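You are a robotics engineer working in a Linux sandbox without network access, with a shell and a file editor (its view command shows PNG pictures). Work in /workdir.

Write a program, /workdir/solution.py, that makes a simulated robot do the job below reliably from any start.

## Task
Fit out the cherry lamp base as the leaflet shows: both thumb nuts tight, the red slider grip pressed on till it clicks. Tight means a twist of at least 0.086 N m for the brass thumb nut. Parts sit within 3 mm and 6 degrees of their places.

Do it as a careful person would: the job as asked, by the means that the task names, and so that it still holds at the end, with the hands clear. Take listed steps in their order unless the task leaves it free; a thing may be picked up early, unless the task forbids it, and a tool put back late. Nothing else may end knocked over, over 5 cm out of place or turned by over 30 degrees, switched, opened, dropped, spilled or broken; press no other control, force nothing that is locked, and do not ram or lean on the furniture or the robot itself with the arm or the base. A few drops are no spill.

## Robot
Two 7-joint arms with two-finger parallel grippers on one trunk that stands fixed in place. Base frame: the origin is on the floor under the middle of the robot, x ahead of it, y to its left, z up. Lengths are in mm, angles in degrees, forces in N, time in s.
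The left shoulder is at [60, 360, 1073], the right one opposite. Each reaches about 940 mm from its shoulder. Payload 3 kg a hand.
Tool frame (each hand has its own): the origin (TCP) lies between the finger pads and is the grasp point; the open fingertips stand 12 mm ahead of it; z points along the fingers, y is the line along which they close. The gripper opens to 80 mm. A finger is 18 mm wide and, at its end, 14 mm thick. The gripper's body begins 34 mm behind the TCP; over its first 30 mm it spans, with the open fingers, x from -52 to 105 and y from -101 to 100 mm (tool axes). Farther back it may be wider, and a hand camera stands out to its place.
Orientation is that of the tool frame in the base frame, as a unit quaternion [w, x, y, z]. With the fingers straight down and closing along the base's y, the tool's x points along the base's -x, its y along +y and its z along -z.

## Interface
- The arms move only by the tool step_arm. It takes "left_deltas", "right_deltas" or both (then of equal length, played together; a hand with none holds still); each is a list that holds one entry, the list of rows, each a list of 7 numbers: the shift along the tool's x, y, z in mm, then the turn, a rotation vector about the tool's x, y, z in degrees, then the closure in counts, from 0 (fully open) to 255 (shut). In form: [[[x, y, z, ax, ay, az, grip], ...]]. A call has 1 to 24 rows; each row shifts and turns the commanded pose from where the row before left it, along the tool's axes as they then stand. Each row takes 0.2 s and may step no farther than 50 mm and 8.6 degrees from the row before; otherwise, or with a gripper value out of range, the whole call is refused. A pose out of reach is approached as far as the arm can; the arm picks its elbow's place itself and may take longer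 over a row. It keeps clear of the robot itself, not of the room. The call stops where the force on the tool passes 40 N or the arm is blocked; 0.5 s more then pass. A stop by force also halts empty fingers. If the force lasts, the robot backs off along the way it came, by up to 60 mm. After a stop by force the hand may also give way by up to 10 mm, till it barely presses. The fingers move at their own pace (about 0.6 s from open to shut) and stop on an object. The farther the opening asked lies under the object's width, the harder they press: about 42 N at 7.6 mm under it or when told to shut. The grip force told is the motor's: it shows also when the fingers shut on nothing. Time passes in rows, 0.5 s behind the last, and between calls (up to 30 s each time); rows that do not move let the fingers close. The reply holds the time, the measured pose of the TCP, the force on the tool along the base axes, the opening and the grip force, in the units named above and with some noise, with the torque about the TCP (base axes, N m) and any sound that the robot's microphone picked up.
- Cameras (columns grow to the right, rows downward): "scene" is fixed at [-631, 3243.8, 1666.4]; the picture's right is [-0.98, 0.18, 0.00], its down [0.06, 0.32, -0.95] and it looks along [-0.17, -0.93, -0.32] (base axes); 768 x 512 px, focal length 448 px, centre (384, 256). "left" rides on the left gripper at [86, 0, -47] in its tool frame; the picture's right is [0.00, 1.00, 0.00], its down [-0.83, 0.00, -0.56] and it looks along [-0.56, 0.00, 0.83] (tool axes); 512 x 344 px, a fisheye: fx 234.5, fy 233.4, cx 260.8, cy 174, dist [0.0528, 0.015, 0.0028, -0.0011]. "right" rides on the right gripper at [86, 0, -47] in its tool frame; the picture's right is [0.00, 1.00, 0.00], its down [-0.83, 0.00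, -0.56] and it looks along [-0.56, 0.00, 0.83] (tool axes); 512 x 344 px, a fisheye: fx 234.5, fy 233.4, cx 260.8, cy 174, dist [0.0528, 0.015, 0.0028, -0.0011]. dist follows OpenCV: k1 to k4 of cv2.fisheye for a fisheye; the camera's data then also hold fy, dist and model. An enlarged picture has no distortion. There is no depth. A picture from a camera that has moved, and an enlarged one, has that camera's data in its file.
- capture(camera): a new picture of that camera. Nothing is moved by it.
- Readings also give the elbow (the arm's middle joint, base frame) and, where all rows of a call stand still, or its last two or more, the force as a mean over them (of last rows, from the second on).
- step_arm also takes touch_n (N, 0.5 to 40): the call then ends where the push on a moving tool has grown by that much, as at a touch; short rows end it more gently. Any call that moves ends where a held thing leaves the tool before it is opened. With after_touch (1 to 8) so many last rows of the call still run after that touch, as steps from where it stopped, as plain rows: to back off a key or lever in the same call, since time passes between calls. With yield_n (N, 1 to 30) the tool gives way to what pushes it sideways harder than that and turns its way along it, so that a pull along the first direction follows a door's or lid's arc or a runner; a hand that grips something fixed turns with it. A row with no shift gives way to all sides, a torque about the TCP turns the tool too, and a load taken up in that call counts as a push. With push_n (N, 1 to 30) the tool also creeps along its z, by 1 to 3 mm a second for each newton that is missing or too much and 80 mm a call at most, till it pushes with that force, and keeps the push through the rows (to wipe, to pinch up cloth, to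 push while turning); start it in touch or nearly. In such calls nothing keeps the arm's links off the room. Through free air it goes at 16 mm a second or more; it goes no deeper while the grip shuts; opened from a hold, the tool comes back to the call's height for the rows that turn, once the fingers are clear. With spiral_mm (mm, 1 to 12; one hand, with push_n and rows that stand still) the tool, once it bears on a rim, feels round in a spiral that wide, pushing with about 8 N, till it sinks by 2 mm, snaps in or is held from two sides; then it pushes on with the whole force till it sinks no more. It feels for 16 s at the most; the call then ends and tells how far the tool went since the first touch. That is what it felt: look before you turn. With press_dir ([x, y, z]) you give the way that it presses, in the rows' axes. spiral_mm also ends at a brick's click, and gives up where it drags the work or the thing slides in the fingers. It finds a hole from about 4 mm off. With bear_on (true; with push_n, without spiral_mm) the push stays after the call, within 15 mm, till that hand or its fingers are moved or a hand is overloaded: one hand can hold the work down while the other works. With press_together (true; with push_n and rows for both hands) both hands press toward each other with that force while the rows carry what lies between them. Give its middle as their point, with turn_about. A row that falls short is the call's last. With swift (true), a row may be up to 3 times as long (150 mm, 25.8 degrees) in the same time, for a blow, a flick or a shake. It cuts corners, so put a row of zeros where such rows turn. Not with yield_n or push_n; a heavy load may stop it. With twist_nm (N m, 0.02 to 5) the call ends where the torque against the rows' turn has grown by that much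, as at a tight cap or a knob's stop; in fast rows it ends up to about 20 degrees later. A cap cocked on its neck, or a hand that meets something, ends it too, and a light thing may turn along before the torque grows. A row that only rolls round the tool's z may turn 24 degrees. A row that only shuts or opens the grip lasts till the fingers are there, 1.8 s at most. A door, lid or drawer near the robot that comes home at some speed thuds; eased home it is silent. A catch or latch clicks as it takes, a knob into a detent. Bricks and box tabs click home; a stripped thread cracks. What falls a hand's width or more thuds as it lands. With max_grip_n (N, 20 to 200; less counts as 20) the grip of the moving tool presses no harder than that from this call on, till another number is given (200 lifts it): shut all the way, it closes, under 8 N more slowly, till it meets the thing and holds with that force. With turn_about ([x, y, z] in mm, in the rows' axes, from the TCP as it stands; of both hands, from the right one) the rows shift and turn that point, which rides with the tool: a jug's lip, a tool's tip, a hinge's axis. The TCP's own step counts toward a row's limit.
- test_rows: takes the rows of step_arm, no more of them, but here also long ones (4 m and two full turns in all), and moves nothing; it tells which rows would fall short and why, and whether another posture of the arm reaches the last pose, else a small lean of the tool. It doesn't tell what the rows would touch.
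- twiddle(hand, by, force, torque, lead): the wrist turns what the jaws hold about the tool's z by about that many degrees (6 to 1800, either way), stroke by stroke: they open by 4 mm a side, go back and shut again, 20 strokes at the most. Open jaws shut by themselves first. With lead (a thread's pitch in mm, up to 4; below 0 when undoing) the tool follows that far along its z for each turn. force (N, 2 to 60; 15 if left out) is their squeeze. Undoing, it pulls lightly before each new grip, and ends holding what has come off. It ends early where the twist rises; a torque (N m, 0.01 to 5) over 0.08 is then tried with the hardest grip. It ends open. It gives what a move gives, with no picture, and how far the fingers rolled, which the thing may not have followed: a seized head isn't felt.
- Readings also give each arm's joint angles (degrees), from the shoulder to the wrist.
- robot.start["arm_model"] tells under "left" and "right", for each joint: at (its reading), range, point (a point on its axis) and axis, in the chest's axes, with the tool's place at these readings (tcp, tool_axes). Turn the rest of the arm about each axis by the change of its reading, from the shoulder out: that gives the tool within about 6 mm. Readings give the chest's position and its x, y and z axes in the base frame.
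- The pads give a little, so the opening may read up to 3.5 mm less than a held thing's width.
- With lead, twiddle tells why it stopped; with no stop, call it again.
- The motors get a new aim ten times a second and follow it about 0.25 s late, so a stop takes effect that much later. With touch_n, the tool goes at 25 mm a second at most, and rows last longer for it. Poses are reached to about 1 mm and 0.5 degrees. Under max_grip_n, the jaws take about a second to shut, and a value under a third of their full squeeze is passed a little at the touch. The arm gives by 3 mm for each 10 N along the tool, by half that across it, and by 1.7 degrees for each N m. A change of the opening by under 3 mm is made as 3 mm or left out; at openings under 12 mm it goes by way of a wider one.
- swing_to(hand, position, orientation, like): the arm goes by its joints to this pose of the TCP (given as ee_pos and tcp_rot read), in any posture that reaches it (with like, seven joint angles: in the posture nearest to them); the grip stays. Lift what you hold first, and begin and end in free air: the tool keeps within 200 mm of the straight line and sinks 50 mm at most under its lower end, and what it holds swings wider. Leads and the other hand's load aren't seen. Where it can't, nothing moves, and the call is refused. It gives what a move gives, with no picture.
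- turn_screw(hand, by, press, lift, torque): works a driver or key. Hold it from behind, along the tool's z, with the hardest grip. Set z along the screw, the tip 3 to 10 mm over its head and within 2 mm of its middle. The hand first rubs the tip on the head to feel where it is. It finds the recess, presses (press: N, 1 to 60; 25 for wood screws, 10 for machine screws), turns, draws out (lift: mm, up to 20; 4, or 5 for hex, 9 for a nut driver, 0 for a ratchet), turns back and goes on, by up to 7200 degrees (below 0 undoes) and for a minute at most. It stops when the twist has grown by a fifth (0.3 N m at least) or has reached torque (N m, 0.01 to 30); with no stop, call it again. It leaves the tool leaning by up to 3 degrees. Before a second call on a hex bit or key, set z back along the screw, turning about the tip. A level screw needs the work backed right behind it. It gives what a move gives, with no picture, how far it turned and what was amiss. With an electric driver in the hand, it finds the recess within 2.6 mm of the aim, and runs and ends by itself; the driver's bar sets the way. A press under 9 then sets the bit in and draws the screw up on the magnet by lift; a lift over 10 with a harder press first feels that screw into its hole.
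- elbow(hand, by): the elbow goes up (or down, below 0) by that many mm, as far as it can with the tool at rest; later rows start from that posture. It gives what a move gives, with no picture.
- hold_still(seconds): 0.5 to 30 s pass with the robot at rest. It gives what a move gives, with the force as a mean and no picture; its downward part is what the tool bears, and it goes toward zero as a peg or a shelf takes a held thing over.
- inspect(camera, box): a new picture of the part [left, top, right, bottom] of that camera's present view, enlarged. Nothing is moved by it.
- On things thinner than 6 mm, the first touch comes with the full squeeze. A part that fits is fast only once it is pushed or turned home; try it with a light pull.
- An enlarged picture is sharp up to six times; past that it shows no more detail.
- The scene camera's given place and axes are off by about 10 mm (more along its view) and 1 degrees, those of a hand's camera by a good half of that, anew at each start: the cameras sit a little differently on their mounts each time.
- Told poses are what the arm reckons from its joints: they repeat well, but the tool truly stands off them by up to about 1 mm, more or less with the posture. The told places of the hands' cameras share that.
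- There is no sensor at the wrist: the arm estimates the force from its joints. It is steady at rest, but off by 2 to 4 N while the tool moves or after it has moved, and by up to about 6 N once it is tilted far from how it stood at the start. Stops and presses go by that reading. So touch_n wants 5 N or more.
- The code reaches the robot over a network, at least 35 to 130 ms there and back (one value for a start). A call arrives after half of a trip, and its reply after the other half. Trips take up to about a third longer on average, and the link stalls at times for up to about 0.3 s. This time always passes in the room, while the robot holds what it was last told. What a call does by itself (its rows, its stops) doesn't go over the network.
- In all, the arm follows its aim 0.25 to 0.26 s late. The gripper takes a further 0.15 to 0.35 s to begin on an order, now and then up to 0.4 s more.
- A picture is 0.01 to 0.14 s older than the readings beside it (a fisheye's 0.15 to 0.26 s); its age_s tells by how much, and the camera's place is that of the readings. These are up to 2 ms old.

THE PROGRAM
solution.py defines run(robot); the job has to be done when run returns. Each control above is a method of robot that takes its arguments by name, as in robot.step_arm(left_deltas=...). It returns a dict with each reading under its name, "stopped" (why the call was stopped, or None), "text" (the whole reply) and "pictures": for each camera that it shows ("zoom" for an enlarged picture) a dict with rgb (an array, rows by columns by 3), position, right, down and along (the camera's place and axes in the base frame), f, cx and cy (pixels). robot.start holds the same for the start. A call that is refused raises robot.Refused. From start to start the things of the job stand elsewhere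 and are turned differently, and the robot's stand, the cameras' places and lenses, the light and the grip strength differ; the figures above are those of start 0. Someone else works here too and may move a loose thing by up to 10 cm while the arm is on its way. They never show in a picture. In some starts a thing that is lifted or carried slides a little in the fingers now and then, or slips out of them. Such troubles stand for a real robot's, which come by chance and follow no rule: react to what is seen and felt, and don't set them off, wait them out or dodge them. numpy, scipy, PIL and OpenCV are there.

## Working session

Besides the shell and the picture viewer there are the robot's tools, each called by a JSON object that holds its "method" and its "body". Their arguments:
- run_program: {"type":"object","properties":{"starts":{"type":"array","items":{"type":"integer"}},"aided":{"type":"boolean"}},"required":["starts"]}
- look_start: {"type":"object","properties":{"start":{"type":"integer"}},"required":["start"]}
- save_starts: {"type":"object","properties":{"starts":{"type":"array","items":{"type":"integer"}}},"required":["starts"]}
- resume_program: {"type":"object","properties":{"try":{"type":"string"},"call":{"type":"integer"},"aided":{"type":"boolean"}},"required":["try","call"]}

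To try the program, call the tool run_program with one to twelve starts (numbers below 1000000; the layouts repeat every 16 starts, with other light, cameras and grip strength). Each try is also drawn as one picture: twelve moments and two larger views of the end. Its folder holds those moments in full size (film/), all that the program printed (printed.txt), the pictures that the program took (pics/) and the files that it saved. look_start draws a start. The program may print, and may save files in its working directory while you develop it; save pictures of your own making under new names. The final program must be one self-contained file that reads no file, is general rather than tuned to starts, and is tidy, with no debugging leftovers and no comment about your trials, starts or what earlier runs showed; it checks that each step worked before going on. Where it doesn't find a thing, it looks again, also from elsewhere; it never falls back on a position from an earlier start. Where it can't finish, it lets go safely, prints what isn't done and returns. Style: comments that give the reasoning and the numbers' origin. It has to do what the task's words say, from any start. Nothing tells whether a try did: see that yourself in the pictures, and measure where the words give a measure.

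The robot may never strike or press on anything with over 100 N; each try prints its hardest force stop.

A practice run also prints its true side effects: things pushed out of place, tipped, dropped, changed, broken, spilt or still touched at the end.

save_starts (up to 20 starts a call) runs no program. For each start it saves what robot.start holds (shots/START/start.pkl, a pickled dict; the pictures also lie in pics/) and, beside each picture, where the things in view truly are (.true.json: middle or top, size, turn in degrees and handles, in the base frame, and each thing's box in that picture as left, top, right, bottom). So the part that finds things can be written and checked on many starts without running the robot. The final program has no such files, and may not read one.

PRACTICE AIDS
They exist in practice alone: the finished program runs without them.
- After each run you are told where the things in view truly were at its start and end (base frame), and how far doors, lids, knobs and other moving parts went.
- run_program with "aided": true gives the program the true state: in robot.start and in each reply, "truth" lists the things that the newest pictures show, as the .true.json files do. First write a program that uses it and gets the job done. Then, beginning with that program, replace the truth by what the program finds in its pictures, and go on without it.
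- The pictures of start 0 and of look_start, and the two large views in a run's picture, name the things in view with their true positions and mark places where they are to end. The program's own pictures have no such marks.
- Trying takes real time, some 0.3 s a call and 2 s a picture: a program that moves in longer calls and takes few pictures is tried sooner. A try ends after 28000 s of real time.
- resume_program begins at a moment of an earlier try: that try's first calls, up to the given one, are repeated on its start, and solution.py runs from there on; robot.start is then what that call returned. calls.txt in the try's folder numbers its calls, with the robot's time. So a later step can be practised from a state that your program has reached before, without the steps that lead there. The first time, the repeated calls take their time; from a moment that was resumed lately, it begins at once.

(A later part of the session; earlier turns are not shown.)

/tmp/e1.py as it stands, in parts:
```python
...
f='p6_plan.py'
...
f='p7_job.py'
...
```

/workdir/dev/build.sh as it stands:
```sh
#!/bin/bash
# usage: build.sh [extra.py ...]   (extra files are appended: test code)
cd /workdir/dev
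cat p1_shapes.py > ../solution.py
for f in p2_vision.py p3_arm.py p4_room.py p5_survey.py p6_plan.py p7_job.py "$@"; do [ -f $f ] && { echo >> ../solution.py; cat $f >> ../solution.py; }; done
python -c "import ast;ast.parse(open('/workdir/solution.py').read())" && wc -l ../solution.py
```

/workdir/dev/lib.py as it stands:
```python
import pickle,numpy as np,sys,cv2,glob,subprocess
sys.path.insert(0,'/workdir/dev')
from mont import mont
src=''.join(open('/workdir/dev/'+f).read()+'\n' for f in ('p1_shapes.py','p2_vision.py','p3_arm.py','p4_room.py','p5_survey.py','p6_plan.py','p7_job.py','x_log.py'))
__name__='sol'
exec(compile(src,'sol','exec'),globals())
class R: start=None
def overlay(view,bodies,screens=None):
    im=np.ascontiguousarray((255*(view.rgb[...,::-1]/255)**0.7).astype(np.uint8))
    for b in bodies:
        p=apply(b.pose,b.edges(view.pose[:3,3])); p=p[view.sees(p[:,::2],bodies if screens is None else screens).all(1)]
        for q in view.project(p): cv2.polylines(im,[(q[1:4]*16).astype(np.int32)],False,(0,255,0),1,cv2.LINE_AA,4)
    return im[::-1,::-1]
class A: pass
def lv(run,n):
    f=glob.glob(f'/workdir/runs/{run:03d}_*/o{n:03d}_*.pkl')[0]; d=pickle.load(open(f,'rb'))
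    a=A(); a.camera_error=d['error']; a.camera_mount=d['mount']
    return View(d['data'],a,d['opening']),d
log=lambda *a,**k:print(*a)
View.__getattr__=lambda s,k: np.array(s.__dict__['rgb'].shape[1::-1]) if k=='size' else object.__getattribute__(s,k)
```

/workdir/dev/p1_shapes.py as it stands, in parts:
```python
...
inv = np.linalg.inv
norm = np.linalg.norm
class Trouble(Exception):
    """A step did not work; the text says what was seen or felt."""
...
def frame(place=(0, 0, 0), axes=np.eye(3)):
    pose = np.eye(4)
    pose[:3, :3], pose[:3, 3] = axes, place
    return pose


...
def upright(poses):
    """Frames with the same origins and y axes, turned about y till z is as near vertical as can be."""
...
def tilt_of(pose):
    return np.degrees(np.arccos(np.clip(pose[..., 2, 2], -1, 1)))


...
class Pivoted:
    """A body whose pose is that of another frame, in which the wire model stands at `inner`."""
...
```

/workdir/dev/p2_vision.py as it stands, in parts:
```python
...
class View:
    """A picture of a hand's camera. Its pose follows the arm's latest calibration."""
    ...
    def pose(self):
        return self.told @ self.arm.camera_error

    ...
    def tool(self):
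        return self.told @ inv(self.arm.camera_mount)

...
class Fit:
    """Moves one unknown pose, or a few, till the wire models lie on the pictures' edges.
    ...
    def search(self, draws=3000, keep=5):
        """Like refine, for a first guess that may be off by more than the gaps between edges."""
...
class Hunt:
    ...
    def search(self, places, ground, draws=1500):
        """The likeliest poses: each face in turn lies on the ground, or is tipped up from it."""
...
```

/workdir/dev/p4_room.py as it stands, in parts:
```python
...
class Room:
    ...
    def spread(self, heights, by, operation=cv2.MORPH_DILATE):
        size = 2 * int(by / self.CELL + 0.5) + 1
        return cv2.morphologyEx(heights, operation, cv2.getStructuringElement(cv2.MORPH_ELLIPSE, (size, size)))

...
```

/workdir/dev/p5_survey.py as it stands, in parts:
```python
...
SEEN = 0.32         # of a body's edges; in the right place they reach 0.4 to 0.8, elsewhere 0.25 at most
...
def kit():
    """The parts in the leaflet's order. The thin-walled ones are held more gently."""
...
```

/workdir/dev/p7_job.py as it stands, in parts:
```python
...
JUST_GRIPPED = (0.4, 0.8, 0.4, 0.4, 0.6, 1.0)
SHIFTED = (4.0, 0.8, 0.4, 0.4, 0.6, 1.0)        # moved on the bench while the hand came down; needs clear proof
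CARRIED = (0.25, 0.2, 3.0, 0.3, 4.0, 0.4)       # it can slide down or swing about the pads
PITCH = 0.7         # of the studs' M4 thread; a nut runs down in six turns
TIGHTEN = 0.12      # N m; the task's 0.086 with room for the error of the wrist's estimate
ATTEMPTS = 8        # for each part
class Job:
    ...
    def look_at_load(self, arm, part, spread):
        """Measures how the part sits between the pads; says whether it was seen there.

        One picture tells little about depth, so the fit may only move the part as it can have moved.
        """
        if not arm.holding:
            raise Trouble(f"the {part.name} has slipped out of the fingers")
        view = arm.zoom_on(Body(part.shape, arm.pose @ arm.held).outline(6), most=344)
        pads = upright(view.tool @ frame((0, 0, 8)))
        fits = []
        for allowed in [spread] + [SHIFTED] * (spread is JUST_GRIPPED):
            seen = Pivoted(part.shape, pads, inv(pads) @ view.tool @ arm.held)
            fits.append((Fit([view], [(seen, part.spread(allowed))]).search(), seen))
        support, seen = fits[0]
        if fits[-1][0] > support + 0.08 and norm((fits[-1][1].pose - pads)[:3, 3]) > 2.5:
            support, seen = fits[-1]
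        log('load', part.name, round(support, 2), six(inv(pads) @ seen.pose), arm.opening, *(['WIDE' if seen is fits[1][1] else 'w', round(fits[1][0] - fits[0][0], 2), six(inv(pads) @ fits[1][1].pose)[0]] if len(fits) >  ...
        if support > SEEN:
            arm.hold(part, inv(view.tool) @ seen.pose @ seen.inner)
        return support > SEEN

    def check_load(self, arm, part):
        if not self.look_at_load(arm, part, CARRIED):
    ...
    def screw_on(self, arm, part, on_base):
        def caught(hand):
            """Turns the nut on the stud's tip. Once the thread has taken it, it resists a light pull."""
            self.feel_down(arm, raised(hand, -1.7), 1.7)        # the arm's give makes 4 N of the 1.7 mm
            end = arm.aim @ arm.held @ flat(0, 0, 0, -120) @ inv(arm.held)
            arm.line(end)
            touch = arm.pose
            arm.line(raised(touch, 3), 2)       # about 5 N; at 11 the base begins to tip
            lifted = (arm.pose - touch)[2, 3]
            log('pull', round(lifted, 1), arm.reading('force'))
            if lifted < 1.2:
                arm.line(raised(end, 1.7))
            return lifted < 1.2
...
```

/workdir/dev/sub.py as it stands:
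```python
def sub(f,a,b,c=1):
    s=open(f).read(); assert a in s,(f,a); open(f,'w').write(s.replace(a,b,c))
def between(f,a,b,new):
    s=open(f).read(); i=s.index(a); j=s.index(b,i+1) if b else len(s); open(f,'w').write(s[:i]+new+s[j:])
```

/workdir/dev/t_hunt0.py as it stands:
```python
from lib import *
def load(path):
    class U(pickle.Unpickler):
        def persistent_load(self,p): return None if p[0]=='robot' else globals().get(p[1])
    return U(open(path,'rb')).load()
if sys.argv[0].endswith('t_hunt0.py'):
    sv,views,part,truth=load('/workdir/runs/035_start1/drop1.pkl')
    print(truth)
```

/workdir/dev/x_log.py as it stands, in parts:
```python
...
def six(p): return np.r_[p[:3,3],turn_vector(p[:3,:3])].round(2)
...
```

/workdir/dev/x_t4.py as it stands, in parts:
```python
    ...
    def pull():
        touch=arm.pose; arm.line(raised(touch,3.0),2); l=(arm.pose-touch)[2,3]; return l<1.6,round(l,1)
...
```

```bash
cd /workdir/dev && cat > t27.py <<'EOF'
# how often does the sideways hypothesis win on carried loads (start from the pose that was accepted)?
from t_hunt0 import *
import re,glob
K={p.name:p for p in kit()}
def fit(part,v,held,spread):
    pads=upright(v.tool@frame((0,0,8))); s=Pivoted(part.shape,pads,inv(pads)@v.tool@held)
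    sup=Fit([v],[(s,part.spread(spread))]).search(); return round(sup,2),six(inv(pads)@s.pose)[[0,2,4]],inv(v.tool)@s.pose@s.inner
for d in sorted(glob.glob('/workdir/runs/05[01]_*')):
    prev=None; last=''
    for l in open(d+'/log.txt'):
        m=re.search(r'\] load (.*?) [01]\.\d+ .*#(\d+)',l)
        if m:
            x=pickle.load(open(f'{d}/o{int(m[2]):03d}_load.pkl','rb')); a=A(); a.camera_error=x['error']; a.camera_mount=x['mount']; v=View(x['data'],a,x['opening'])
            part=K[m[1]]
            grip=' w ' in l or 'WIDE' in l
            print(d[-12:],m[2],m[1],'grip' if grip else 'touch' if re.search(r'\] (down|pull)',last) else 'carry', len(x['poses']), flush=True) if not grip and re.search(r'\] (down|pull)',last) else None
        last=l
EOF
python t27.py | head -60; grep -n "class Pivoted" -A22 p2_vision.py p1_shapes.py
```

```text
/050_start89 8 pocket liner touch 1
/050_start90 57 thumb nut touch 1
/050_start90 58 thumb nut touch 1
/050_start94 5 pocket liner touch 1
/050_start94 28 switch plate touch 1
051_start100 48 slider grip touch 1
051_start103 41 thumb nut touch 1
051_start103 42 thumb nut touch 1
051_start103 43 thumb nut touch 1
051_start103 44 thumb nut touch 1
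051_start103 45 thumb nut touch 1
051_start103 46 thumb nut touch 1
051_start103 47 thumb nut touch 1
051_start103 48 thumb nut touch 1
051_start103 49 thumb nut touch 1
051_start103 50 thumb nut touch 1
051_start103 51 thumb nut touch 1
051_start103 52 thumb nut touch 1
051_start103 53 thumb nut touch 1
051_start109 17 dimmer insert touch 1
051_start109 18 dimmer insert touch 1
/051_start97 42 slider grip touch 1
/051_start98 35 dimmer module touch 1
/051_start98 36 dimmer module touch 1
p1_shapes.py:376:class Pivoted:
p1_shapes.py-377-    """A body whose pose is that of another frame, in which the wire model stands at `inner`."""
p1_shapes.py-378-
p1_shapes.py-379-    def __init__(self, shape, pose, inner):
p1_shapes.py-380-        self.shape, self.pose, self.inner = shape, pose, inner
p1_shapes.py-381-
p1_shapes.py-382-    def hides(self, points, eye, grow=-0.35):
p1_shapes.py-383-        return Body(self.shape, self.pose @ self.inner).hides(points, eye, grow)
p1_shapes.py-384-
p1_shapes.py-385-    def edges(self, eye):
p1_shapes.py-386-        return apply(self.inner, Body(self.shape, self.pose @ self.inner).edges(eye))
p1_shapes.py-387-
```

```bash
cd /workdir/dev && cat > t27.py <<'EOF'
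# how often does the sideways hypothesis win on carried loads?
from t_hunt0 import *
import re,glob
K={p.name:p for p in kit()}
def fit(part,v,held,spread):
    pads=upright(v.tool@frame((0,0,8))); s=Pivoted(part.shape,pads,inv(pads)@v.tool@held)
    sup=Fit([v],[(s,part.spread(spread))]).search(); return round(sup,2),six(inv(pads)@s.pose)[[0,2,4]],inv(v.tool)@s.pose@s.inner
for d in sorted(glob.glob('/workdir/runs/05[01]_*')):
    held=None; last=''
    for l in open(d+'/log.txt'):
        m=re.search(r'\] plan (.*?) (left|right) merit .* w (\S+) cost (\S+) at \[(.*?)\] leans (\d+) (\d+).*to seat',l)
        if m:
            part=K[m[1]]; at=np.array(m[5].split(),float)
            gs=[g for g in part.grasps if g.fits and g.width==float(m[3]) and abs(g.tool[:3,3].round()-at).max()<.1 and round(180-tilt_of(g.tool))==int(m[7]) and abs(g.cost-float(m[4]))<1e-6]
        elif '] plan ' in l: gs=[]
        m=re.search(r'\] load (.*?) [01]\.\d+ .*#(\d+)',l)
        if m and gs:
            x=pickle.load(open(f'{d}/o{int(m[2]):03d}_load.pkl','rb')); a=A(); a.camera_error=x['error']; a.camera_mount=x['mount']; v=View(x['data'],a,x['opening'])
            if ' w ' in l or 'WIDE' in l:
                held=max((fit(part,v,inv(g.tool),JUST_GRIPPED) for g in gs),key=lambda f:f[0])[2]
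            else:
                a=fit(part,v,held,CARRIED); b=fit(part,v,held,(4,)+CARRIED[1:]); held=(b if b[0]>a[0]+.08 else a)[2]
                print(d[-12:],m[2],m[1],'touch' if re.search(r'\] (down|pull)',last) else 'carry',a[:2],b[:2],'gain',round(b[0]-a[0],2),'***'*(b[0]>a[0]+.08),flush=True)
        last=l
EOF
timeout 570 python t27.py > t27.txt; wc -l t27.txt; grep -E "\*\*\*|touch|gain 0.0[5-8]" t27.txt
```

```text
0 t27.txtTraceback (most recent call last):
  File "/workdir/dev/t27.py", line 23, in <module>
    print(d[-12:],m[2],m[1],'touch' if re.search(r'\] (down|pull)',last) else 'carry',a[:2],b[:2],'gain',round(b[0]-a[0],2),'***'*(b[0]>a[0]+.08),flush=True)
                                                                                                                            ~~~~~^^~~~~~~~~~~~~~~
TypeError: can't multiply sequence by non-int of type 'numpy.bool'
```

```bash
cd /workdir/dev && sed -i "s/'\*\*\*'\*(b\[0\]>a\[0\]+.08)/'***'*int(b[0]>a[0]+.08)/" t27.py && timeout 570 python t27.py > t27.txt; wc -l t27.txt; grep -E "\*\*\*|touch|gain 0.0[5-8]" t27.txt
```

```text
218 t27.txt
/050_start85 41 thumb nut carry (np.float64(0.85), array([ 0.03, -0.18,  0.63])) (np.float64(0.91), array([ 1.06, -0.79,  0.1 ])) gain 0.06 
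/050_start85 53 slider grip carry (np.float64(0.62), array([-0.  , -0.04, -0.51])) (np.float64(0.71), array([-2.19,  1.3 ,  1.42])) gain 0.09 ***
/050_start87 3 pocket liner carry (np.float64(0.37), array([-0.03, -0.66,  1.09])) (np.float64(0.46), array([ 0.99, -1.37,  0.63])) gain 0.09 ***
/050_start87 47 thumb nut carry (np.float64(0.84), array([ 0.03, -0.12,  0.83])) (np.float64(0.9), array([ 1.18, -0.79,  0.25])) gain 0.06 
/050_start88 42 slider grip carry (np.float64(0.53), array([-0.03, -0.42, -0.29])) (np.float64(0.71), array([-2.34,  1.11,  1.78])) gain 0.18 ***
/050_start88 49 pierced dome carry (np.float64(0.69), array([-0.17,  0.06, -0.23])) (np.float64(0.82), array([-0.82,  0.17,  0.15])) gain 0.13 ***
/050_start89 8 pocket liner touch (np.float64(0.56), array([-0.02,  0.01,  0.05])) (np.float64(0.56), array([-0.03,  0.02,  0.05])) gain 0.0 
/050_start89 31 thumb nut carry (np.float64(0.82), array([ 0.03, -0.12,  0.69])) (np.float64(0.89), array([ 1.16, -0.91,  0.14])) gain 0.07 
/050_start89 49 slider grip carry (np.float64(0.78), array([-0.04, -0.24,  2.98])) (np.float64(0.85), array([-0.75,  0.31,  3.04])) gain 0.07 
/050_start90 57 thumb nut touch (np.float64(0.72), array([0.01, 1.91, 1.11])) (np.float64(0.87), array([ 3.57,  0.16, -0.17])) gain 0.15 ***
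/050_start90 58 thumb nut touch (np.float64(0.78), array([0.02, 0.01, 0.22])) (np.float64(0.8), array([ 0.59, -0.29,  0.05])) gain 0.02 
/050_start90 63 slider grip carry (np.float64(0.53), array([ 0.01, -0.25, -1.45])) (np.float64(0.61), array([-2.5 ,  1.48,  2.03])) gain 0.08 
/050_start91 48 slider grip carry (np.float64(0.63), array([-0.02, -1.01, -1.07])) (np.float64(0.72), array([-1.77,  0.04, -0.32])) gain 0.09 ***
/050_start92 4 pocket liner carry (np.float64(0.39), array([0.03, 0.16, 0.28])) (np.float64(0.53), array([ 1.02, -0.57, -0.18])) gain 0.14 ***
/050_start92 49 slider grip carry (np.float64(0.67), array([-0.04,  0.1 ,  2.34])) (np.float64(0.81), array([-1.3 ,  1.04,  2.62])) gain 0.14 ***
/050_start93 3 pocket liner carry (np.float64(0.45), array([ 0.26, -0.21, -0.1 ])) (np.float64(0.53), array([ 0.78, -0.52, -0.24])) gain 0.08 
/050_start94 5 pocket liner touch (np.float64(0.53), array([ 0.12, -0.05, -0.08])) (np.float64(0.54), array([ 0.24, -0.1 , -0.11])) gain 0.01 
/050_start94 20 dimmer insert carry (np.float64(0.74), array([ 0.22, -0.19,  0.21])) (np.float64(0.8), array([ 0.61, -0.48, -0.01])) gain 0.06 
/050_start94 28 switch plate touch (np.float64(0.56), array([ 0.01,  0.11, -0.13])) (np.float64(0.56), array([ 0.02,  0.1 , -0.13])) gain 0.0 
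051_start100 48 slider grip touch (np.float64(0.71), array([-0.04, -1.67,  0.65])) (np.float64(0.75), array([-0.97, -1.15,  0.91])) gain 0.04 
051_start101 3 pocket liner carry (np.float64(0.51), array([0.23, 0.16, 0.13])) (np.float64(0.56), array([ 0.64, -0.01,  0.04])) gain 0.05 
051_start102 46 slider grip carry (np.float64(0.76), array([-0.05, -1.47, -0.41])) (np.float64(0.86), array([-1.11, -0.75, -0.25])) gain 0.1 ***
051_start103 12 dimmer module carry (np.float64(0.6), array([-0.24, -0.07, -0.14])) (np.float64(0.66), array([-0.66,  0.38,  0.1 ])) gain 0.06 
051_start103 41 thumb nut touch (np.float64(0.56), array([0.02, 5.6 , 0.52])) (np.float64(0.65), array([ 4.05,  3.5 , -0.92])) gain 0.09 ***
051_start103 42 thumb nut touch (np.float64(0.67), array([ 0.01,  0.09, -0.37])) (np.float64(0.7), array([ 1.12, -0.49, -0.83])) gain 0.03 
051_start103 43 thumb nut touch (np.float64(0.68), array([ 0.  ,  0.04, -0.07])) (np.float64(0.68), array([ 0.66, -0.3 , -0.34])) gain 0.0 
051_start103 44 thumb nut touch (np.float64(0.59), array([0.01, 0.33, 8.83])) (np.float64(0.75), array([ 4.44, -2.  ,  7.61])) gain 0.16 ***
051_start103 45 thumb nut touch (np.float64(0.6), array([0.01, 1.09, 8.15])) (np.float64(0.45), array([1.85, 0.04, 5.48])) gain -0.15 
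051_start103 46 thumb nut touch (np.float64(0.66), array([-0.01,  0.53,  4.52])) (np.float64(0.69), array([-0.83,  0.74,  4.8 ])) gain 0.03 
051_start103 47 thumb nut touch (np.float64(0.77), array([-0.02,  0.09,  0.98])) (np.float64(0.79), array([-1.01,  0.28,  1.24])) gain 0.02 
051_start103 48 thumb nut touch (np.float64(0.77), array([-0.02, -0.03,  0.09])) (np.float64(0.79), array([-1.  ,  0.14,  0.36])) gain 0.02 
051_start103 49 thumb nut touch (np.float64(0.76), array([-0.02, -0.04, -0.01])) (np.float64(0.79), array([-1.02,  0.14,  0.25])) gain 0.03 
051_start103 50 thumb nut touch (np.float64(0.78), array([-0.02, -0.03,  0.06])) (np.float64(0.81), array([-1.07,  0.14,  0.33])) gain 0.03 
051_start103 51 thumb nut touch (np.float64(0.75), array([-0.01, -0.02, -0.07])) (np.float64(0.77), array([-0.91,  0.12,  0.17])) gain 0.02 
051_start103 52 thumb nut touch (np.float64(0.76), array([-0.02,  0.02,  0.24])) (np.float64(0.8), array([-1.08,  0.21,  0.5 ])) gain 0.04 
051_start103 53 thumb nut touch (np.float64(0.75), array([-0.02, -0.01,  0.14])) (np.float64(0.8), array([-1.14,  0.18,  0.43])) gain 0.05 
051_start105 10 pocket liner carry (np.float64(0.37), array([-0.06,  0.03,  0.11])) (np.float64(0.54), array([ 1.07, -0.79, -0.41])) gain 0.17 ***
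051_start105 58 slider grip carry (np.float64(0.61), array([-0.04,  0.13,  1.61])) (np.float64(0.81), array([-1.82,  1.27,  2.13])) gain 0.2 ***
051_start106 12 dimmer module carry (np.float64(0.66), array([ 0.2 , -6.07,  4.95])) (np.float64(0.75), array([ 0.91, -6.48,  4.85])) gain 0.09 ***
051_start106 42 slider grip carry (np.float64(0.53), array([-0.01, -0.08,  0.39])) (np.float64(0.64), array([-1.56,  1.12,  2.19])) gain 0.11 ***
051_start109 17 dimmer insert touch (np.float64(0.7), array([ 0.07, -0.1 ,  0.17])) (np.float64(0.71), array([ 0.26, -0.23,  0.09])) gain 0.01 
051_start109 18 dimmer insert touch (np.float64(0.75), array([ 0.06, -0.05,  0.05])) (np.float64(0.75), array([ 0.2 , -0.14, -0.  ])) gain 0.0 
051_start109 73 slider grip carry (np.float64(0.71), array([-0.04,  0.06, -2.13])) (np.float64(0.82), array([-1.23,  0.76, -1.98])) gain 0.11 ***
/051_start97 15 dimmer insert carry (np.float64(0.72), array([ 0.15, -0.06,  0.07])) (np.float64(0.77), array([ 0.82, -0.22,  0.31])) gain 0.05 
/051_start97 39 slider grip carry (np.float64(0.73), array([-0.06, -0.06, -0.57])) (np.float64(0.87), array([-1.16,  0.58, -0.3 ])) gain 0.14 ***
/051_start97 42 slider grip touch (np.float64(0.81), array([-0.01,  0.02,  0.52])) (np.float64(0.82), array([-0.25,  0.16,  0.57])) gain 0.01 
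/051_start98 21 pocket liner carry (np.float64(0.39), array([ 0.1 , -3.01, -0.65])) (np.float64(0.55), array([ 1.36, -4.77,  0.19])) gain 0.16 ***
/051_start98 33 dimmer module carry (np.float64(0.51), array([ 0.  , -2.11,  0.71])) (np.float64(0.65), array([ 2.47, -3.66,  0.28])) gain 0.14 ***
/051_start98 35 dimmer module touch (np.float64(0.55), array([-0.13,  0.28,  0.28])) (np.float64(0.6), array([-0.85,  1.15,  0.75])) gain 0.05 
/051_start98 36 dimmer module touch (np.float64(0.59), array([ 0.04, -0.17, -0.16])) (np.float64(0.6), array([-1.  ,  0.58,  0.12])) gain 0.01 
/051_start98 41 dimmer insert carry (np.float64(0.72), array([ 0.17, -0.12,  0.27])) (np.float64(0.77), array([ 0.6 , -0.4 ,  0.09])) gain 0.05 
/051_start98 53 thumb nut carry (np.float64(0.76), array([ 0.03, -0.09,  0.95])) (np.float64(0.84), array([ 1.57, -0.99,  0.18])) gain 0.08 
/051_start98 59 thumb nut carry (np.float64(0.74), array([ 0.02, -0.24,  1.17])) (np.float64(0.83), array([ 1.76, -1.27,  0.38])) gain 0.09 ***
/051_start98 72 pierced dome carry (np.float64(0.63), array([ 0.1 , -0.1 ,  0.19])) (np.float64(0.82), array([ 1.16, -0.37, -0.27])) gain 0.19 ***
/051_start99 3 pocket liner carry (np.float64(0.4), array([0.23, 0.07, 0.42])) (np.float64(0.54), array([ 1.05, -0.09,  0.25])) gain 0.14 ***
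/051_start99 16 dimmer insert carry (np.float64(0.73), array([0.11, 0.06, 0.63])) (np.float64(0.78), array([ 0.66, -0.25,  0.43])) gain 0.05 
/051_start99 31 thumb nut carry (np.float64(0.77), array([ 0.03, -0.13,  0.87])) (np.float64(0.89), array([ 1.6 , -1.  ,  0.24])) gain 0.12 ***
/051_start99 37 thumb nut carry (np.float64(0.82), array([ 0.03, -0.14,  0.88])) (np.float64(0.9), array([ 1.47, -0.93,  0.26])) gain 0.08 ***
```

```bash
cd /workdir/dev && python - <<'EOF'
from sub import *
f='p7_job.py'
sub(f,"""SHIFTED = (4.0, 0.8, 0.4, 0.4, 0.6, 1.0)        # moved on the bench while the hand came down; needs clear proof
CARRIED = (0.25, 0.2, 3.0, 0.3, 4.0, 0.4)       # it can slide down or swing about the pads
""","""CARRIED = (0.25, 0.2, 3.0, 0.3, 4.0, 0.4)       # it can slide down or swing about the pads
ASIDE = 4.0         # in x, if it was moved as the hand came down or has slid along the pads
""")
sub(f,'''        """Measures how the part sits between the pads; says whether it was seen there.

        One picture tells little about depth, so the fit may only move the part as it can have moved.
        """''','''        """Measures how the part sits between the pads; says whether that is now known well.

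        One picture tells little about depth, so the fit may only move the part as it is likely to have
        moved. A shift along the pads runs partly along the camera's view: it needs clear proof, over the
        2.5 mm that rounded edges can feign, and its size stays in doubt.
        """''')
sub(f,"for allowed in [spread] + [SHIFTED] * (spread is JUST_GRIPPED):","for allowed in (spread, (ASIDE, *spread[1:])):")
sub(f,"""        support, seen = fits[0]
        if fits[-1][0] > support + 0.08 and norm((fits[-1][1].pose - pads)[:3, 3]) > 2.5:
            support, seen = fits[-1]
""","""        aside = bool(fits[1][0] > fits[0][0] + 0.08 and abs((inv(pads) @ fits[1][1].pose)[0, 3]) > 3)
        support, seen = fits[aside]
""")
sub(f,"        return support > SEEN\n\n    def check_load","        return support > SEEN and not aside\n\n    def check_load")
sub(f,'''it resists a light pull."""
''','''it resists a light pull."""
            if tilt_of(hand) < 174:     # a hand that leans to make up for it would swing its fingers into the plate
                raise Trouble(f"the {part.name} has tipped between the pads")
''')
EOF
./build.sh x_log.py; grep -h "load thumb nut" ../runs/05[01]*/log.txt | awk '{print}' | grep -v " w " | python -c "
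import sys,re
import numpy as np
t=[float(re.search(r'\[([^\[\]]*)\] \d',l)[1].split()[4]) for l in sys.stdin]
print(np.sort(np.abs(t))[::-1][:15])"
```

```text
2370 ../solution.py
[8.26 7.47 4.34 1.23 1.12 1.1  1.09 0.91 0.69 0.59 0.57 0.52 0.51 0.48
 0.43]
```

{"method": "run_program", "body": {"starts": [112,113,114,115,116,117,118,119,120,121,122,123]}}

```text
start 112: the program ran to its end; ended at 919 s after 487 calls; force stops 0; side effects: none; picture: runs/052_start112/film.png
truly, at the start (base frame, mm): cherry lamp base middle [742.0, -187.0, 785.0], turned -95.0 degrees; pocket liner middle [785.0, 135.0, 753.0], turned 161.0 degrees; dimmer module middle [673.0, 109.0, 760.0], turned 5.0 degrees; dimmer insert middle [632.0, 46.0, 745.0], turned 11.0 degrees; stepped switch plate middle [790.0, -407.0, 756.0], turned -2.0 degrees; pierced dome middle [568.0, -483.0, 758.0], turned -151.0 degrees; brass thumb nut middle [695.0, 15.0, 745.0], turned 157.0 degrees; brass thumb nut middle [543.0, -110.0, 745.0], turned -111.0 degrees; slider grip middle [609.0, -393.0, 746.0], turned -12.0 degrees; small buffing block middle [587.0, 200.0, 758.0], turned -84.0 degrees; dusting brush middle [662.0, 160.0, 775.0], turned -90.0 degrees; filler wax stick middle [652.0, 220.0, 771.0], turned -90.0 degrees; sealed polish flask middle [712.0, 215.0, 776.0], turned -90.0 degrees; sealed wax pot middle [787.0, 210.0, 757.0], turned -90.0 degrees
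truly, at the end (base frame, mm): cherry lamp base middle [741.0, -188.0, 785.0], turned -95.0 degrees; pocket liner middle [715.0, -186.0, 769.0], turned 85.0 degrees; dimmer module middle [716.0, -186.0, 783.0], turned -95.0 degrees; dimmer insert middle [716.0, -186.0, 791.0], turned 85.0 degrees; stepped switch plate middle [715.0, -186.0, 790.0], turned 85.0 degrees; pierced dome middle [791.0, -192.0, 804.0], turned -66.0 degrees; brass thumb nut middle [711.0, -231.0, 799.0], turned -115.0 degrees; brass thumb nut middle [719.0, -140.0, 799.0], turned -72.0 degrees; slider grip middle [716.0, -186.0, 804.0], turned 85.0 degrees
The lamp base is fitted out.

start 113: the program ran to its end; ended at 897 s after 472 calls; force stops 0; side effects: none; picture: runs/052_start113/film.png
truly, at the start (base frame, mm): cherry lamp base middle [785.0, -172.0, 785.0], turned -99.0 degrees; pocket liner middle [630.0, -115.0, 753.0], turned -169.0 degrees; dimmer module middle [790.0, 17.0, 760.0], turned -2.0 degrees; dimmer insert middle [632.0, 72.0, 745.0], turned -55.0 degrees; stepped switch plate middle [792.0, -412.0, 756.0], turned 0.0 degrees; pierced dome middle [561.0, -325.0, 758.0], turned -21.0 degrees; brass thumb nut middle [623.0, -442.0, 745.0], turned 168.0 degrees; brass thumb nut middle [696.0, -431.0, 745.0], turned 127.0 degrees; slider grip middle [642.0, -260.0, 746.0], turned 43.0 degrees; small buffing block middle [587.0, 200.0, 758.0], turned -84.0 degrees; dusting brush middle [662.0, 160.0, 775.0], turned -90.0 degrees; filler wax stick middle [652.0, 220.0, 771.0], turned -90.0 degrees
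truly, at the end (base frame, mm): cherry lamp base middle [783.0, -172.0, 785.0], turned -99.0 degrees; pocket liner middle [758.0, -168.0, 769.0], turned -100.0 degrees; dimmer module middle [756.0, -169.0, 783.0], turned 81.0 degrees; dimmer insert middle [756.0, -168.0, 791.0], turned 80.0 degrees; stepped switch plate middle [756.0, -168.0, 790.0], turned 81.0 degrees; pierced dome middle [831.0, -180.0, 804.0], turned -16.0 degrees; brass thumb nut middle [764.0, -123.0, 799.0], turned -93.0 degrees; brass thumb nut middle [749.0, -213.0, 799.0], turned 180.0 degrees; slider grip middle [756.0, -169.0, 804.0], turned 80.0 degrees
Setback: the fingers closed to 0.0 mm on the pocket liner, not to 42.6.
The lamp base is fitted out.

start 114: the program ran to its end; ended at 962 s after 494 calls; force stops 0; side effects: none; picture: runs/052_start114/film.png
truly, at the start (base frame, mm): cherry lamp base middle [811.0, -231.0, 785.0], turned -83.0 degrees; pocket liner middle [844.0, 46.0, 753.0], turned 101.0 degrees; dimmer module middle [623.0, 6.0, 760.0], turned 74.0 degrees; dimmer insert middle [589.0, -130.0, 745.0], turned -35.0 degrees; stepped switch plate middle [792.0, -462.0, 756.0], turned 0.0 degrees; pierced dome middle [568.0, -324.0, 758.0], turned 24.0 degrees; brass thumb nut middle [639.0, -194.0, 745.0], turned 15.0 degrees; brass thumb nut middle [656.0, -454.0, 745.0], turned -132.0 degrees; slider grip middle [625.0, -496.0, 746.0], turned 99.0 degrees; small buffing block middle [587.0, 150.0, 758.0], turned -84.0 degrees; dusting brush middle [662.0, 110.0, 775.0], turned -90.0 degrees; filler wax stick middle [652.0, 170.0, 771.0], turned -90.0 degrees; sealed polish flask middle [712.0, 165.0, 776.0], turned -90.0 degrees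; sealed wax pot middle [787.0, 160.0, 757.0], turned -90.0 degrees
truly, at the end (base frame, mm): cherry lamp base middle [809.0, -230.0, 785.0], turned -83.0 degrees; pocket liner middle [783.0, -233.0, 769.0], turned -83.0 degrees; dimmer module middle [783.0, -233.0, 783.0], turned -83.0 degrees; dimmer insert middle [784.0, -233.0, 791.0], turned -83.0 degrees; stepped switch plate middle [783.0, -233.0, 790.0], turned -83.0 degrees; pierced dome middle [859.0, -225.0, 804.0], turned 31.0 degrees; brass thumb nut middle [777.0, -188.0, 799.0], turned 52.0 degrees; brass thumb nut middle [789.0, -279.0, 799.0], turned 19.0 degrees
Setback: the fingers closed to 0.0 mm on the thumb nut, not to 15.8.
The lamp base is fitted out.

start 115: the program ran to its end; ended at 906 s after 483 calls; force stops 0; side effects: none; picture: runs/052_start115/film.png
truly, at the start (base frame, mm): cherry lamp base middle [781.0, -205.0, 785.0], turned -94.0 degrees; pocket liner middle [794.0, 48.0, 753.0], turned -131.0 degrees; dimmer module middle [595.0, 8.0, 760.0], turned 175.0 degrees; dimmer insert middle [535.0, -186.0, 745.0], turned 95.0 degrees; stepped switch plate middle [793.0, -417.0, 756.0], turned 0.0 degrees; pierced dome middle [605.0, -309.0, 758.0], turned -127.0 degrees; brass thumb nut middle [865.0, 19.0, 745.0], turned 180.0 degrees; brass thumb nut middle [644.0, -76.0, 745.0], turned -41.0 degrees; slider grip middle [724.0, 146.0, 746.0], turned 41.0 degrees; dusting brush middle [662.0, 160.0, 775.0], turned -90.0 degrees; filler wax stick middle [652.0, 220.0, 771.0], turned -90.0 degrees; small buffing block middle [587.0, 200.0, 758.0], turned -84.0 degrees; sealed polish flask middle [712.0, 215.0, 776.0], turned -90.0 degrees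; sealed wax pot middle [787.0, 210.0, 757.0], turned -90.0 degrees; care caddy middle [711.0, 375.0, 755.0], turned -90.0 degrees
truly, at the end (base frame, mm): cherry lamp base middle [778.0, -205.0, 785.0], turned -94.0 degrees; pocket liner middle [753.0, -203.0, 769.0], turned -94.0 degrees; dimmer module middle [753.0, -203.0, 783.0], turned -94.0 degrees; dimmer insert middle [754.0, -203.0, 791.0], turned -95.0 degrees; stepped switch plate middle [753.0, -203.0, 790.0], turned 85.0 degrees; pierced dome middle [828.0, -208.0, 804.0], turned -132.0 degrees; brass thumb nut middle [749.0, -249.0, 799.0], turned -149.0 degrees; brass thumb nut middle [756.0, -157.0, 799.0], turned -7.0 degrees; slider grip middle [753.0, -203.0, 804.0], turned -94.0 degrees
The lamp base is fitted out.

start 116: the program ran to its end; ended at 884 s after 480 calls; force stops 0; side effects: none; picture: runs/052_start116/film.png
truly, at the start (base frame, mm): cherry lamp base middle [771.0, -186.0, 785.0], turned -103.0 degrees; pocket liner middle [824.0, 137.0, 753.0], turned -16.0 degrees; dimmer module middle [719.0, 9.0, 760.0], turned -6.0 degrees; dimmer insert middle [607.0, -73.0, 745.0], turned -116.0 degrees; stepped switch plate middle [792.0, -412.0, 756.0], turned 0.0 degrees; pierced dome middle [670.0, -417.0, 758.0], turned -154.0 degrees; brass thumb nut middle [575.0, -203.0, 745.0], turned 10.0 degrees; brass thumb nut middle [876.0, -422.0, 745.0], turned 148.0 degrees; slider grip middle [611.0, 12.0, 746.0], turned 75.0 degrees; small buffing block middle [587.0, 200.0, 758.0], turned -84.0 degrees; dusting brush middle [662.0, 160.0, 775.0], turned -90.0 degrees; filler wax stick middle [652.0, 220.0, 771.0], turned -90.0 degrees; sealed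 polish flask middle [712.0, 215.0, 776.0], turned -90.0 degrees; sealed wax pot middle [787.0, 210.0, 757.0], turned -90.0 degrees
truly, at the end (base frame, mm): cherry lamp base middle [769.0, -186.0, 785.0], turned -103.0 degrees; pocket liner middle [745.0, -180.0, 769.0], turned 77.0 degrees; dimmer module middle [744.0, -180.0, 783.0], turned 76.0 degrees; dimmer insert middle [744.0, -181.0, 791.0], turned -104.0 degrees; stepped switch plate middle [744.0, -180.0, 790.0], turned 77.0 degrees; pierced dome middle [818.0, -197.0, 804.0], turned -151.0 degrees; brass thumb nut middle [754.0, -135.0, 799.0], turned 56.0 degrees; brass thumb nut middle [733.0, -224.0, 799.0], turned -173.0 degrees; slider grip middle [744.0, -180.0, 804.0], turned 76.0 degrees
The lamp base is fitted out.

start 117: the program ran to its end; ended at 847 s after 429 calls; force stops 0; side effects: none; picture: runs/052_start117/film.png
truly, at the start (base frame, mm): cherry lamp base middle [841.0, -190.0, 785.0], turned -92.0 degrees; pocket liner middle [794.0, 37.0, 753.0], turned 43.0 degrees; dimmer module middle [672.0, -20.0, 760.0], turned -29.0 degrees; dimmer insert middle [683.0, -118.0, 745.0], turned -134.0 degrees; stepped switch plate middle [842.0, -412.0, 756.0], turned 0.0 degrees; pierced dome middle [695.0, -432.0, 758.0], turned 160.0 degrees; brass thumb nut middle [635.0, -190.0, 745.0], turned 18.0 degrees; brass thumb nut middle [658.0, -312.0, 745.0], turned -138.0 degrees; slider grip middle [722.0, -206.0, 746.0], turned -102.0 degrees; small buffing block middle [637.0, 200.0, 758.0], turned -84.0 degrees; dusting brush middle [712.0, 160.0, 775.0], turned -90.0 degrees
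truly, at the end (base frame, mm): cherry lamp base middle [837.0, -191.0, 785.0], turned -91.0 degrees; pocket liner middle [811.0, -191.0, 769.0], turned 89.0 degrees; dimmer module middle [811.0, -190.0, 783.0], turned 89.0 degrees; dimmer insert middle [811.0, -190.0, 791.0], turned -91.0 degrees; stepped switch plate middle [812.0, -190.0, 790.0], turned 89.0 degrees; pierced dome middle [887.0, -191.0, 804.0], turned 174.0 degrees; brass thumb nut middle [812.0, -144.0, 799.0], turned 66.0 degrees; brass thumb nut middle [810.0, -236.0, 799.0], turned -98.0 degrees; slider grip middle [811.0, -190.0, 804.0], turned -91.0 degrees
The lamp base is fitted out.

start 118: the program ran to its end; ended at 834 s after 449 calls; force stops 0; side effects: none; picture: runs/052_start118/film.png
truly, at the start (base frame, mm): cherry lamp base middle [735.0, -233.0, 785.0], turned -95.0 degrees; pocket liner middle [858.0, -22.0, 753.0], turned -151.0 degrees; dimmer module middle [782.0, 59.0, 760.0], turned -172.0 degrees; dimmer insert middle [622.0, -33.0, 745.0], turned 10.0 degrees; stepped switch plate middle [792.0, -462.0, 756.0], turned 0.0 degrees; pierced dome middle [596.0, -170.0, 758.0], turned -156.0 degrees; brass thumb nut middle [587.0, -387.0, 745.0], turned -111.0 degrees; brass thumb nut middle [612.0, -428.0, 745.0], turned -47.0 degrees; slider grip middle [703.0, -25.0, 746.0], turned 55.0 degrees; small buffing block middle [587.0, 150.0, 758.0], turned -84.0 degrees; dusting brush middle [662.0, 110.0, 775.0], turned -90.0 degrees; filler wax stick middle [652.0, 170.0, 771.0], turned -90.0 degrees; sealed polish flask middle [712.0, 165.0, 776.0], turned -90.0 degrees; sealed wax pot middle [787.0, 160.0, 757.0], turned -90.0 degrees
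truly, at the end (base frame, mm): cherry lamp base middle [734.0, -233.0, 785.0], turned -95.0 degrees; pocket liner middle [708.0, -231.0, 769.0], turned -95.0 degrees; dimmer module middle [708.0, -231.0, 783.0], turned -95.0 degrees; dimmer insert middle [708.0, -231.0, 791.0], turned 85.0 degrees; stepped switch plate middle [708.0, -231.0, 790.0], turned 85.0 degrees; pierced dome middle [784.0, -238.0, 804.0], turned -161.0 degrees; brass thumb nut middle [712.0, -185.0, 799.0], turned -74.0 degrees; brass thumb nut middle [704.0, -277.0, 799.0], turned -5.0 degrees; slider grip middle [708.0, -231.0, 804.0], turned 85.0 degrees
The lamp base is fitted out.

start 119: the program ran to its end; ended at 918 s after 480 calls; force stops 0; side effects: none; picture: runs/052_start119/film.png
truly, at the start (base frame, mm): cherry lamp base middle [746.0, -162.0, 785.0], turned -92.0 degrees; pocket liner middle [584.0, -29.0, 753.0], turned -168.0 degrees; dimmer module middle [810.0, 84.0, 760.0], turned -97.0 degrees; dimmer insert middle [659.0, -461.0, 745.0], turned 41.0 degrees; stepped switch plate middle [792.0, -409.0, 756.0], turned 6.0 degrees; pierced dome middle [589.0, -234.0, 758.0], turned -33.0 degrees; brass thumb nut middle [751.0, 6.0, 745.0], turned 87.0 degrees; brass thumb nut middle [675.0, -399.0, 745.0], turned -67.0 degrees; slider grip middle [566.0, -91.0, 746.0], turned -141.0 degrees; small buffing block middle [587.0, 200.0, 758.0], turned -84.0 degrees; dusting brush middle [662.0, 160.0, 775.0], turned -90.0 degrees; filler wax stick middle [652.0, 220.0, 771.0], turned -90.0 degrees; sealed polish flask middle [712.0, 215.0, 776.0], turned -90.0 degrees; sealed wax pot middle [787.0, 210.0, 757.0], turned -90.0 degrees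; care caddy middle [711.0, 375.0, 755.0], turned -90.0 degrees
truly, at the end (base frame, mm): cherry lamp base middle [745.0, -162.0, 785.0], turned -92.0 degrees; pocket liner middle [719.0, -161.0, 769.0], turned -92.0 degrees; dimmer module middle [719.0, -162.0, 783.0], turned -92.0 degrees; dimmer insert middle [719.0, -161.0, 791.0], turned 87.0 degrees; stepped switch plate middle [718.0, -161.0, 790.0], turned 87.0 degrees; pierced dome middle [794.0, -164.0, 804.0], turned -35.0 degrees; brass thumb nut middle [721.0, -115.0, 799.0], turned 147.0 degrees; brass thumb nut middle [717.0, -207.0, 799.0], turned -27.0 degrees; slider grip middle [719.0, -162.0, 804.0], turned -92.0 degrees
The lamp base is fitted out.

start 120: the program ran to its end; ended at 1023 s after 520 calls; force stops 0; side effects: none; picture: runs/052_start120/film.png
truly, at the start (base frame, mm): cherry lamp base middle [803.0, -197.0, 785.0], turned -91.0 degrees; pocket liner middle [824.0, 59.0, 753.0], turned -65.0 degrees; dimmer module middle [716.0, 72.0, 760.0], turned -17.0 degrees; dimmer insert middle [603.0, 54.0, 745.0], turned -3.0 degrees; stepped switch plate middle [792.0, -412.0, 756.0], turned 0.0 degrees; pierced dome middle [589.0, -227.0, 758.0], turned -58.0 degrees; brass thumb nut middle [597.0, -287.0, 745.0], turned 169.0 degrees; brass thumb nut middle [636.0, -66.0, 745.0], turned -149.0 degrees; slider grip middle [675.0, -132.0, 746.0], turned 52.0 degrees; small buffing block middle [587.0, 200.0, 758.0], turned -84.0 degrees; dusting brush middle [662.0, 160.0, 775.0], turned -90.0 degrees; filler wax stick middle [652.0, 220.0, 771.0], turned -90.0 degrees; sealed polish flask middle [712.0, 215.0, 776.0], turned -90.0 degrees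; sealed wax pot middle [787.0, 210.0, 757.0], turned -90.0 degrees
truly, at the end (base frame, mm): cherry lamp base middle [801.0, -197.0, 785.0], turned -91.0 degrees; pocket liner middle [775.0, -197.0, 769.0], turned 89.0 degrees; dimmer module middle [775.0, -197.0, 783.0], turned 90.0 degrees; dimmer insert middle [776.0, -197.0, 791.0], turned 89.0 degrees; stepped switch plate middle [776.0, -197.0, 790.0], turned 88.0 degrees; pierced dome middle [852.0, -198.0, 804.0], turned -55.0 degrees; brass thumb nut middle [774.0, -243.0, 799.0], turned -97.0 degrees; brass thumb nut middle [776.0, -151.0, 799.0], turned -59.0 degrees; slider grip middle [775.0, -197.0, 804.0], turned 89.0 degrees
Setback: the fingers landed 7 mm too high at the pocket liner.
Setback: the right hand was stopped on its way up: stopped in row 5 (right hand): the held thing left the tool; the commanded pose is now the measured one.
The lamp base is fitted out.

start 121: the program ran to its end; ended at 1067 s after 583 calls; force stops 0; side effects: none; picture: runs/052_start121/film.png
truly, at the start (base frame, mm): cherry lamp base middle [763.0, -189.0, 785.0], turned -89.0 degrees; pocket liner middle [858.0, 10.0, 753.0], turned 128.0 degrees; dimmer module middle [663.0, 14.0, 760.0], turned -28.0 degrees; dimmer insert middle [593.0, -112.0, 745.0], turned 132.0 degrees; stepped switch plate middle [790.0, -411.0, 756.0], turned -1.0 degrees; pierced dome middle [644.0, -379.0, 758.0], turned -75.0 degrees; brass thumb nut middle [595.0, -262.0, 745.0], turned 98.0 degrees; slider grip middle [788.0, 44.0, 746.0], turned -162.0 degrees
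truly, at the end (base frame, mm): cherry lamp base middle [762.0, -190.0, 785.0], turned -88.0 degrees; pocket liner middle [737.0, -191.0, 769.0], turned 91.0 degrees; dimmer module middle [737.0, -191.0, 783.0], turned -88.0 degrees; dimmer insert middle [737.0, -191.0, 791.0], turned 92.0 degrees; stepped switch plate middle [737.0, -190.0, 790.0], turned -88.0 degrees; pierced dome middle [813.0, -188.0, 804.0], turned -73.0 degrees; brass thumb nut middle [737.0, -237.0, 799.0], turned -97.0 degrees; brass thumb nut middle [735.0, -145.0, 799.0], turned 148.0 degrees; slider grip middle [737.0, -191.0, 804.0], turned -88.0 degrees
Setback: the pocket liner is not seen to sit in its place.
The lamp base is fitted out.

start 122: the program ran to its end; ended at 875 s after 486 calls; force stops 0; side effects: none; picture: runs/052_start122/film.png
truly, at the start (base frame, mm): cherry lamp base middle [803.0, -171.0, 785.0], turned -94.0 degrees; pocket liner middle [870.0, 133.0, 753.0], turned -44.0 degrees; dimmer module middle [747.0, 68.0, 760.0], turned 59.0 degrees; dimmer insert middle [635.0, -120.0, 745.0], turned -101.0 degrees; stepped switch plate middle [842.0, -412.0, 756.0], turned 0.0 degrees; pierced dome middle [579.0, -228.0, 758.0], turned 96.0 degrees; brass thumb nut middle [636.0, -48.0, 745.0], turned 174.0 degrees; brass thumb nut middle [739.0, -369.0, 745.0], turned 144.0 degrees; slider grip middle [635.0, -303.0, 746.0], turned 128.0 degrees; dusting brush middle [712.0, 160.0, 775.0], turned -90.0 degrees; small buffing block middle [637.0, 200.0, 758.0], turned -84.0 degrees; filler wax stick middle [702.0, 220.0, 771.0], turned -90.0 degrees; sealed polish flask middle [762.0, 215.0, 776.0], turned -90.0 degrees; sealed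 wax pot middle [837.0, 210.0, 757.0], turned -90.0 degrees; care caddy middle [761.0, 375.0, 755.0], turned -90.0 degrees
truly, at the end (base frame, mm): cherry lamp base middle [802.0, -171.0, 785.0], turned -94.0 degrees; pocket liner middle [776.0, -169.0, 769.0], turned -94.0 degrees; dimmer module middle [775.0, -168.0, 783.0], turned 86.0 degrees; dimmer insert middle [776.0, -168.0, 791.0], turned -94.0 degrees; stepped switch plate middle [776.0, -168.0, 790.0], turned 86.0 degrees; pierced dome middle [852.0, -174.0, 804.0], turned 92.0 degrees; brass thumb nut middle [779.0, -123.0, 799.0], turned -138.0 degrees; brass thumb nut middle [773.0, -215.0, 799.0], turned 138.0 degrees; slider grip middle [775.0, -168.0, 804.0], turned 86.0 degrees
The lamp base is fitted out.

start 123: the program ran to its end; ended at 1009 s after 514 calls; force stops 0; side effects: none; picture: runs/052_start123/film.png
truly, at the start (base frame, mm): cherry lamp base middle [772.0, -190.0, 785.0], turned -90.0 degrees; pocket liner middle [761.0, 131.0, 753.0], turned 176.0 degrees; dimmer module middle [771.0, 15.0, 760.0], turned -143.0 degrees; dimmer insert middle [880.0, 117.0, 745.0], turned -66.0 degrees; stepped switch plate middle [792.0, -412.0, 756.0], turned 0.0 degrees; pierced dome middle [613.0, -343.0, 758.0], turned -161.0 degrees; brass thumb nut middle [602.0, -178.0, 745.0], turned 70.0 degrees; brass thumb nut middle [885.0, -322.0, 745.0], turned 45.0 degrees; slider grip middle [636.0, -253.0, 746.0], turned -78.0 degrees; small buffing block middle [587.0, 200.0, 758.0], turned -84.0 degrees; dusting brush middle [662.0, 160.0, 775.0], turned -90.0 degrees; filler wax stick middle [652.0, 220.0, 771.0], turned -90.0 degrees; sealed polish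 flask middle [712.0, 215.0, 776.0], turned -90.0 degrees; sealed wax pot middle [787.0, 210.0, 757.0], turned -90.0 degrees
truly, at the end (base frame, mm): cherry lamp base middle [771.0, -190.0, 785.0], turned -90.0 degrees; pocket liner middle [745.0, -190.0, 769.0], turned -90.0 degrees; dimmer module middle [745.0, -189.0, 783.0], turned 90.0 degrees; dimmer insert middle [745.0, -190.0, 791.0], turned 91.0 degrees; stepped switch plate middle [745.0, -190.0, 790.0], turned -89.0 degrees; pierced dome middle [821.0, -190.0, 804.0], turned -161.0 degrees; brass thumb nut middle [745.0, -144.0, 799.0], turned 115.0 degrees; slider grip middle [745.0, -189.0, 804.0], turned -90.0 degrees
Setback: the fingers closed to 0.0 mm on the pocket liner, not to 42.6.
The lamp base is fitted out.
```

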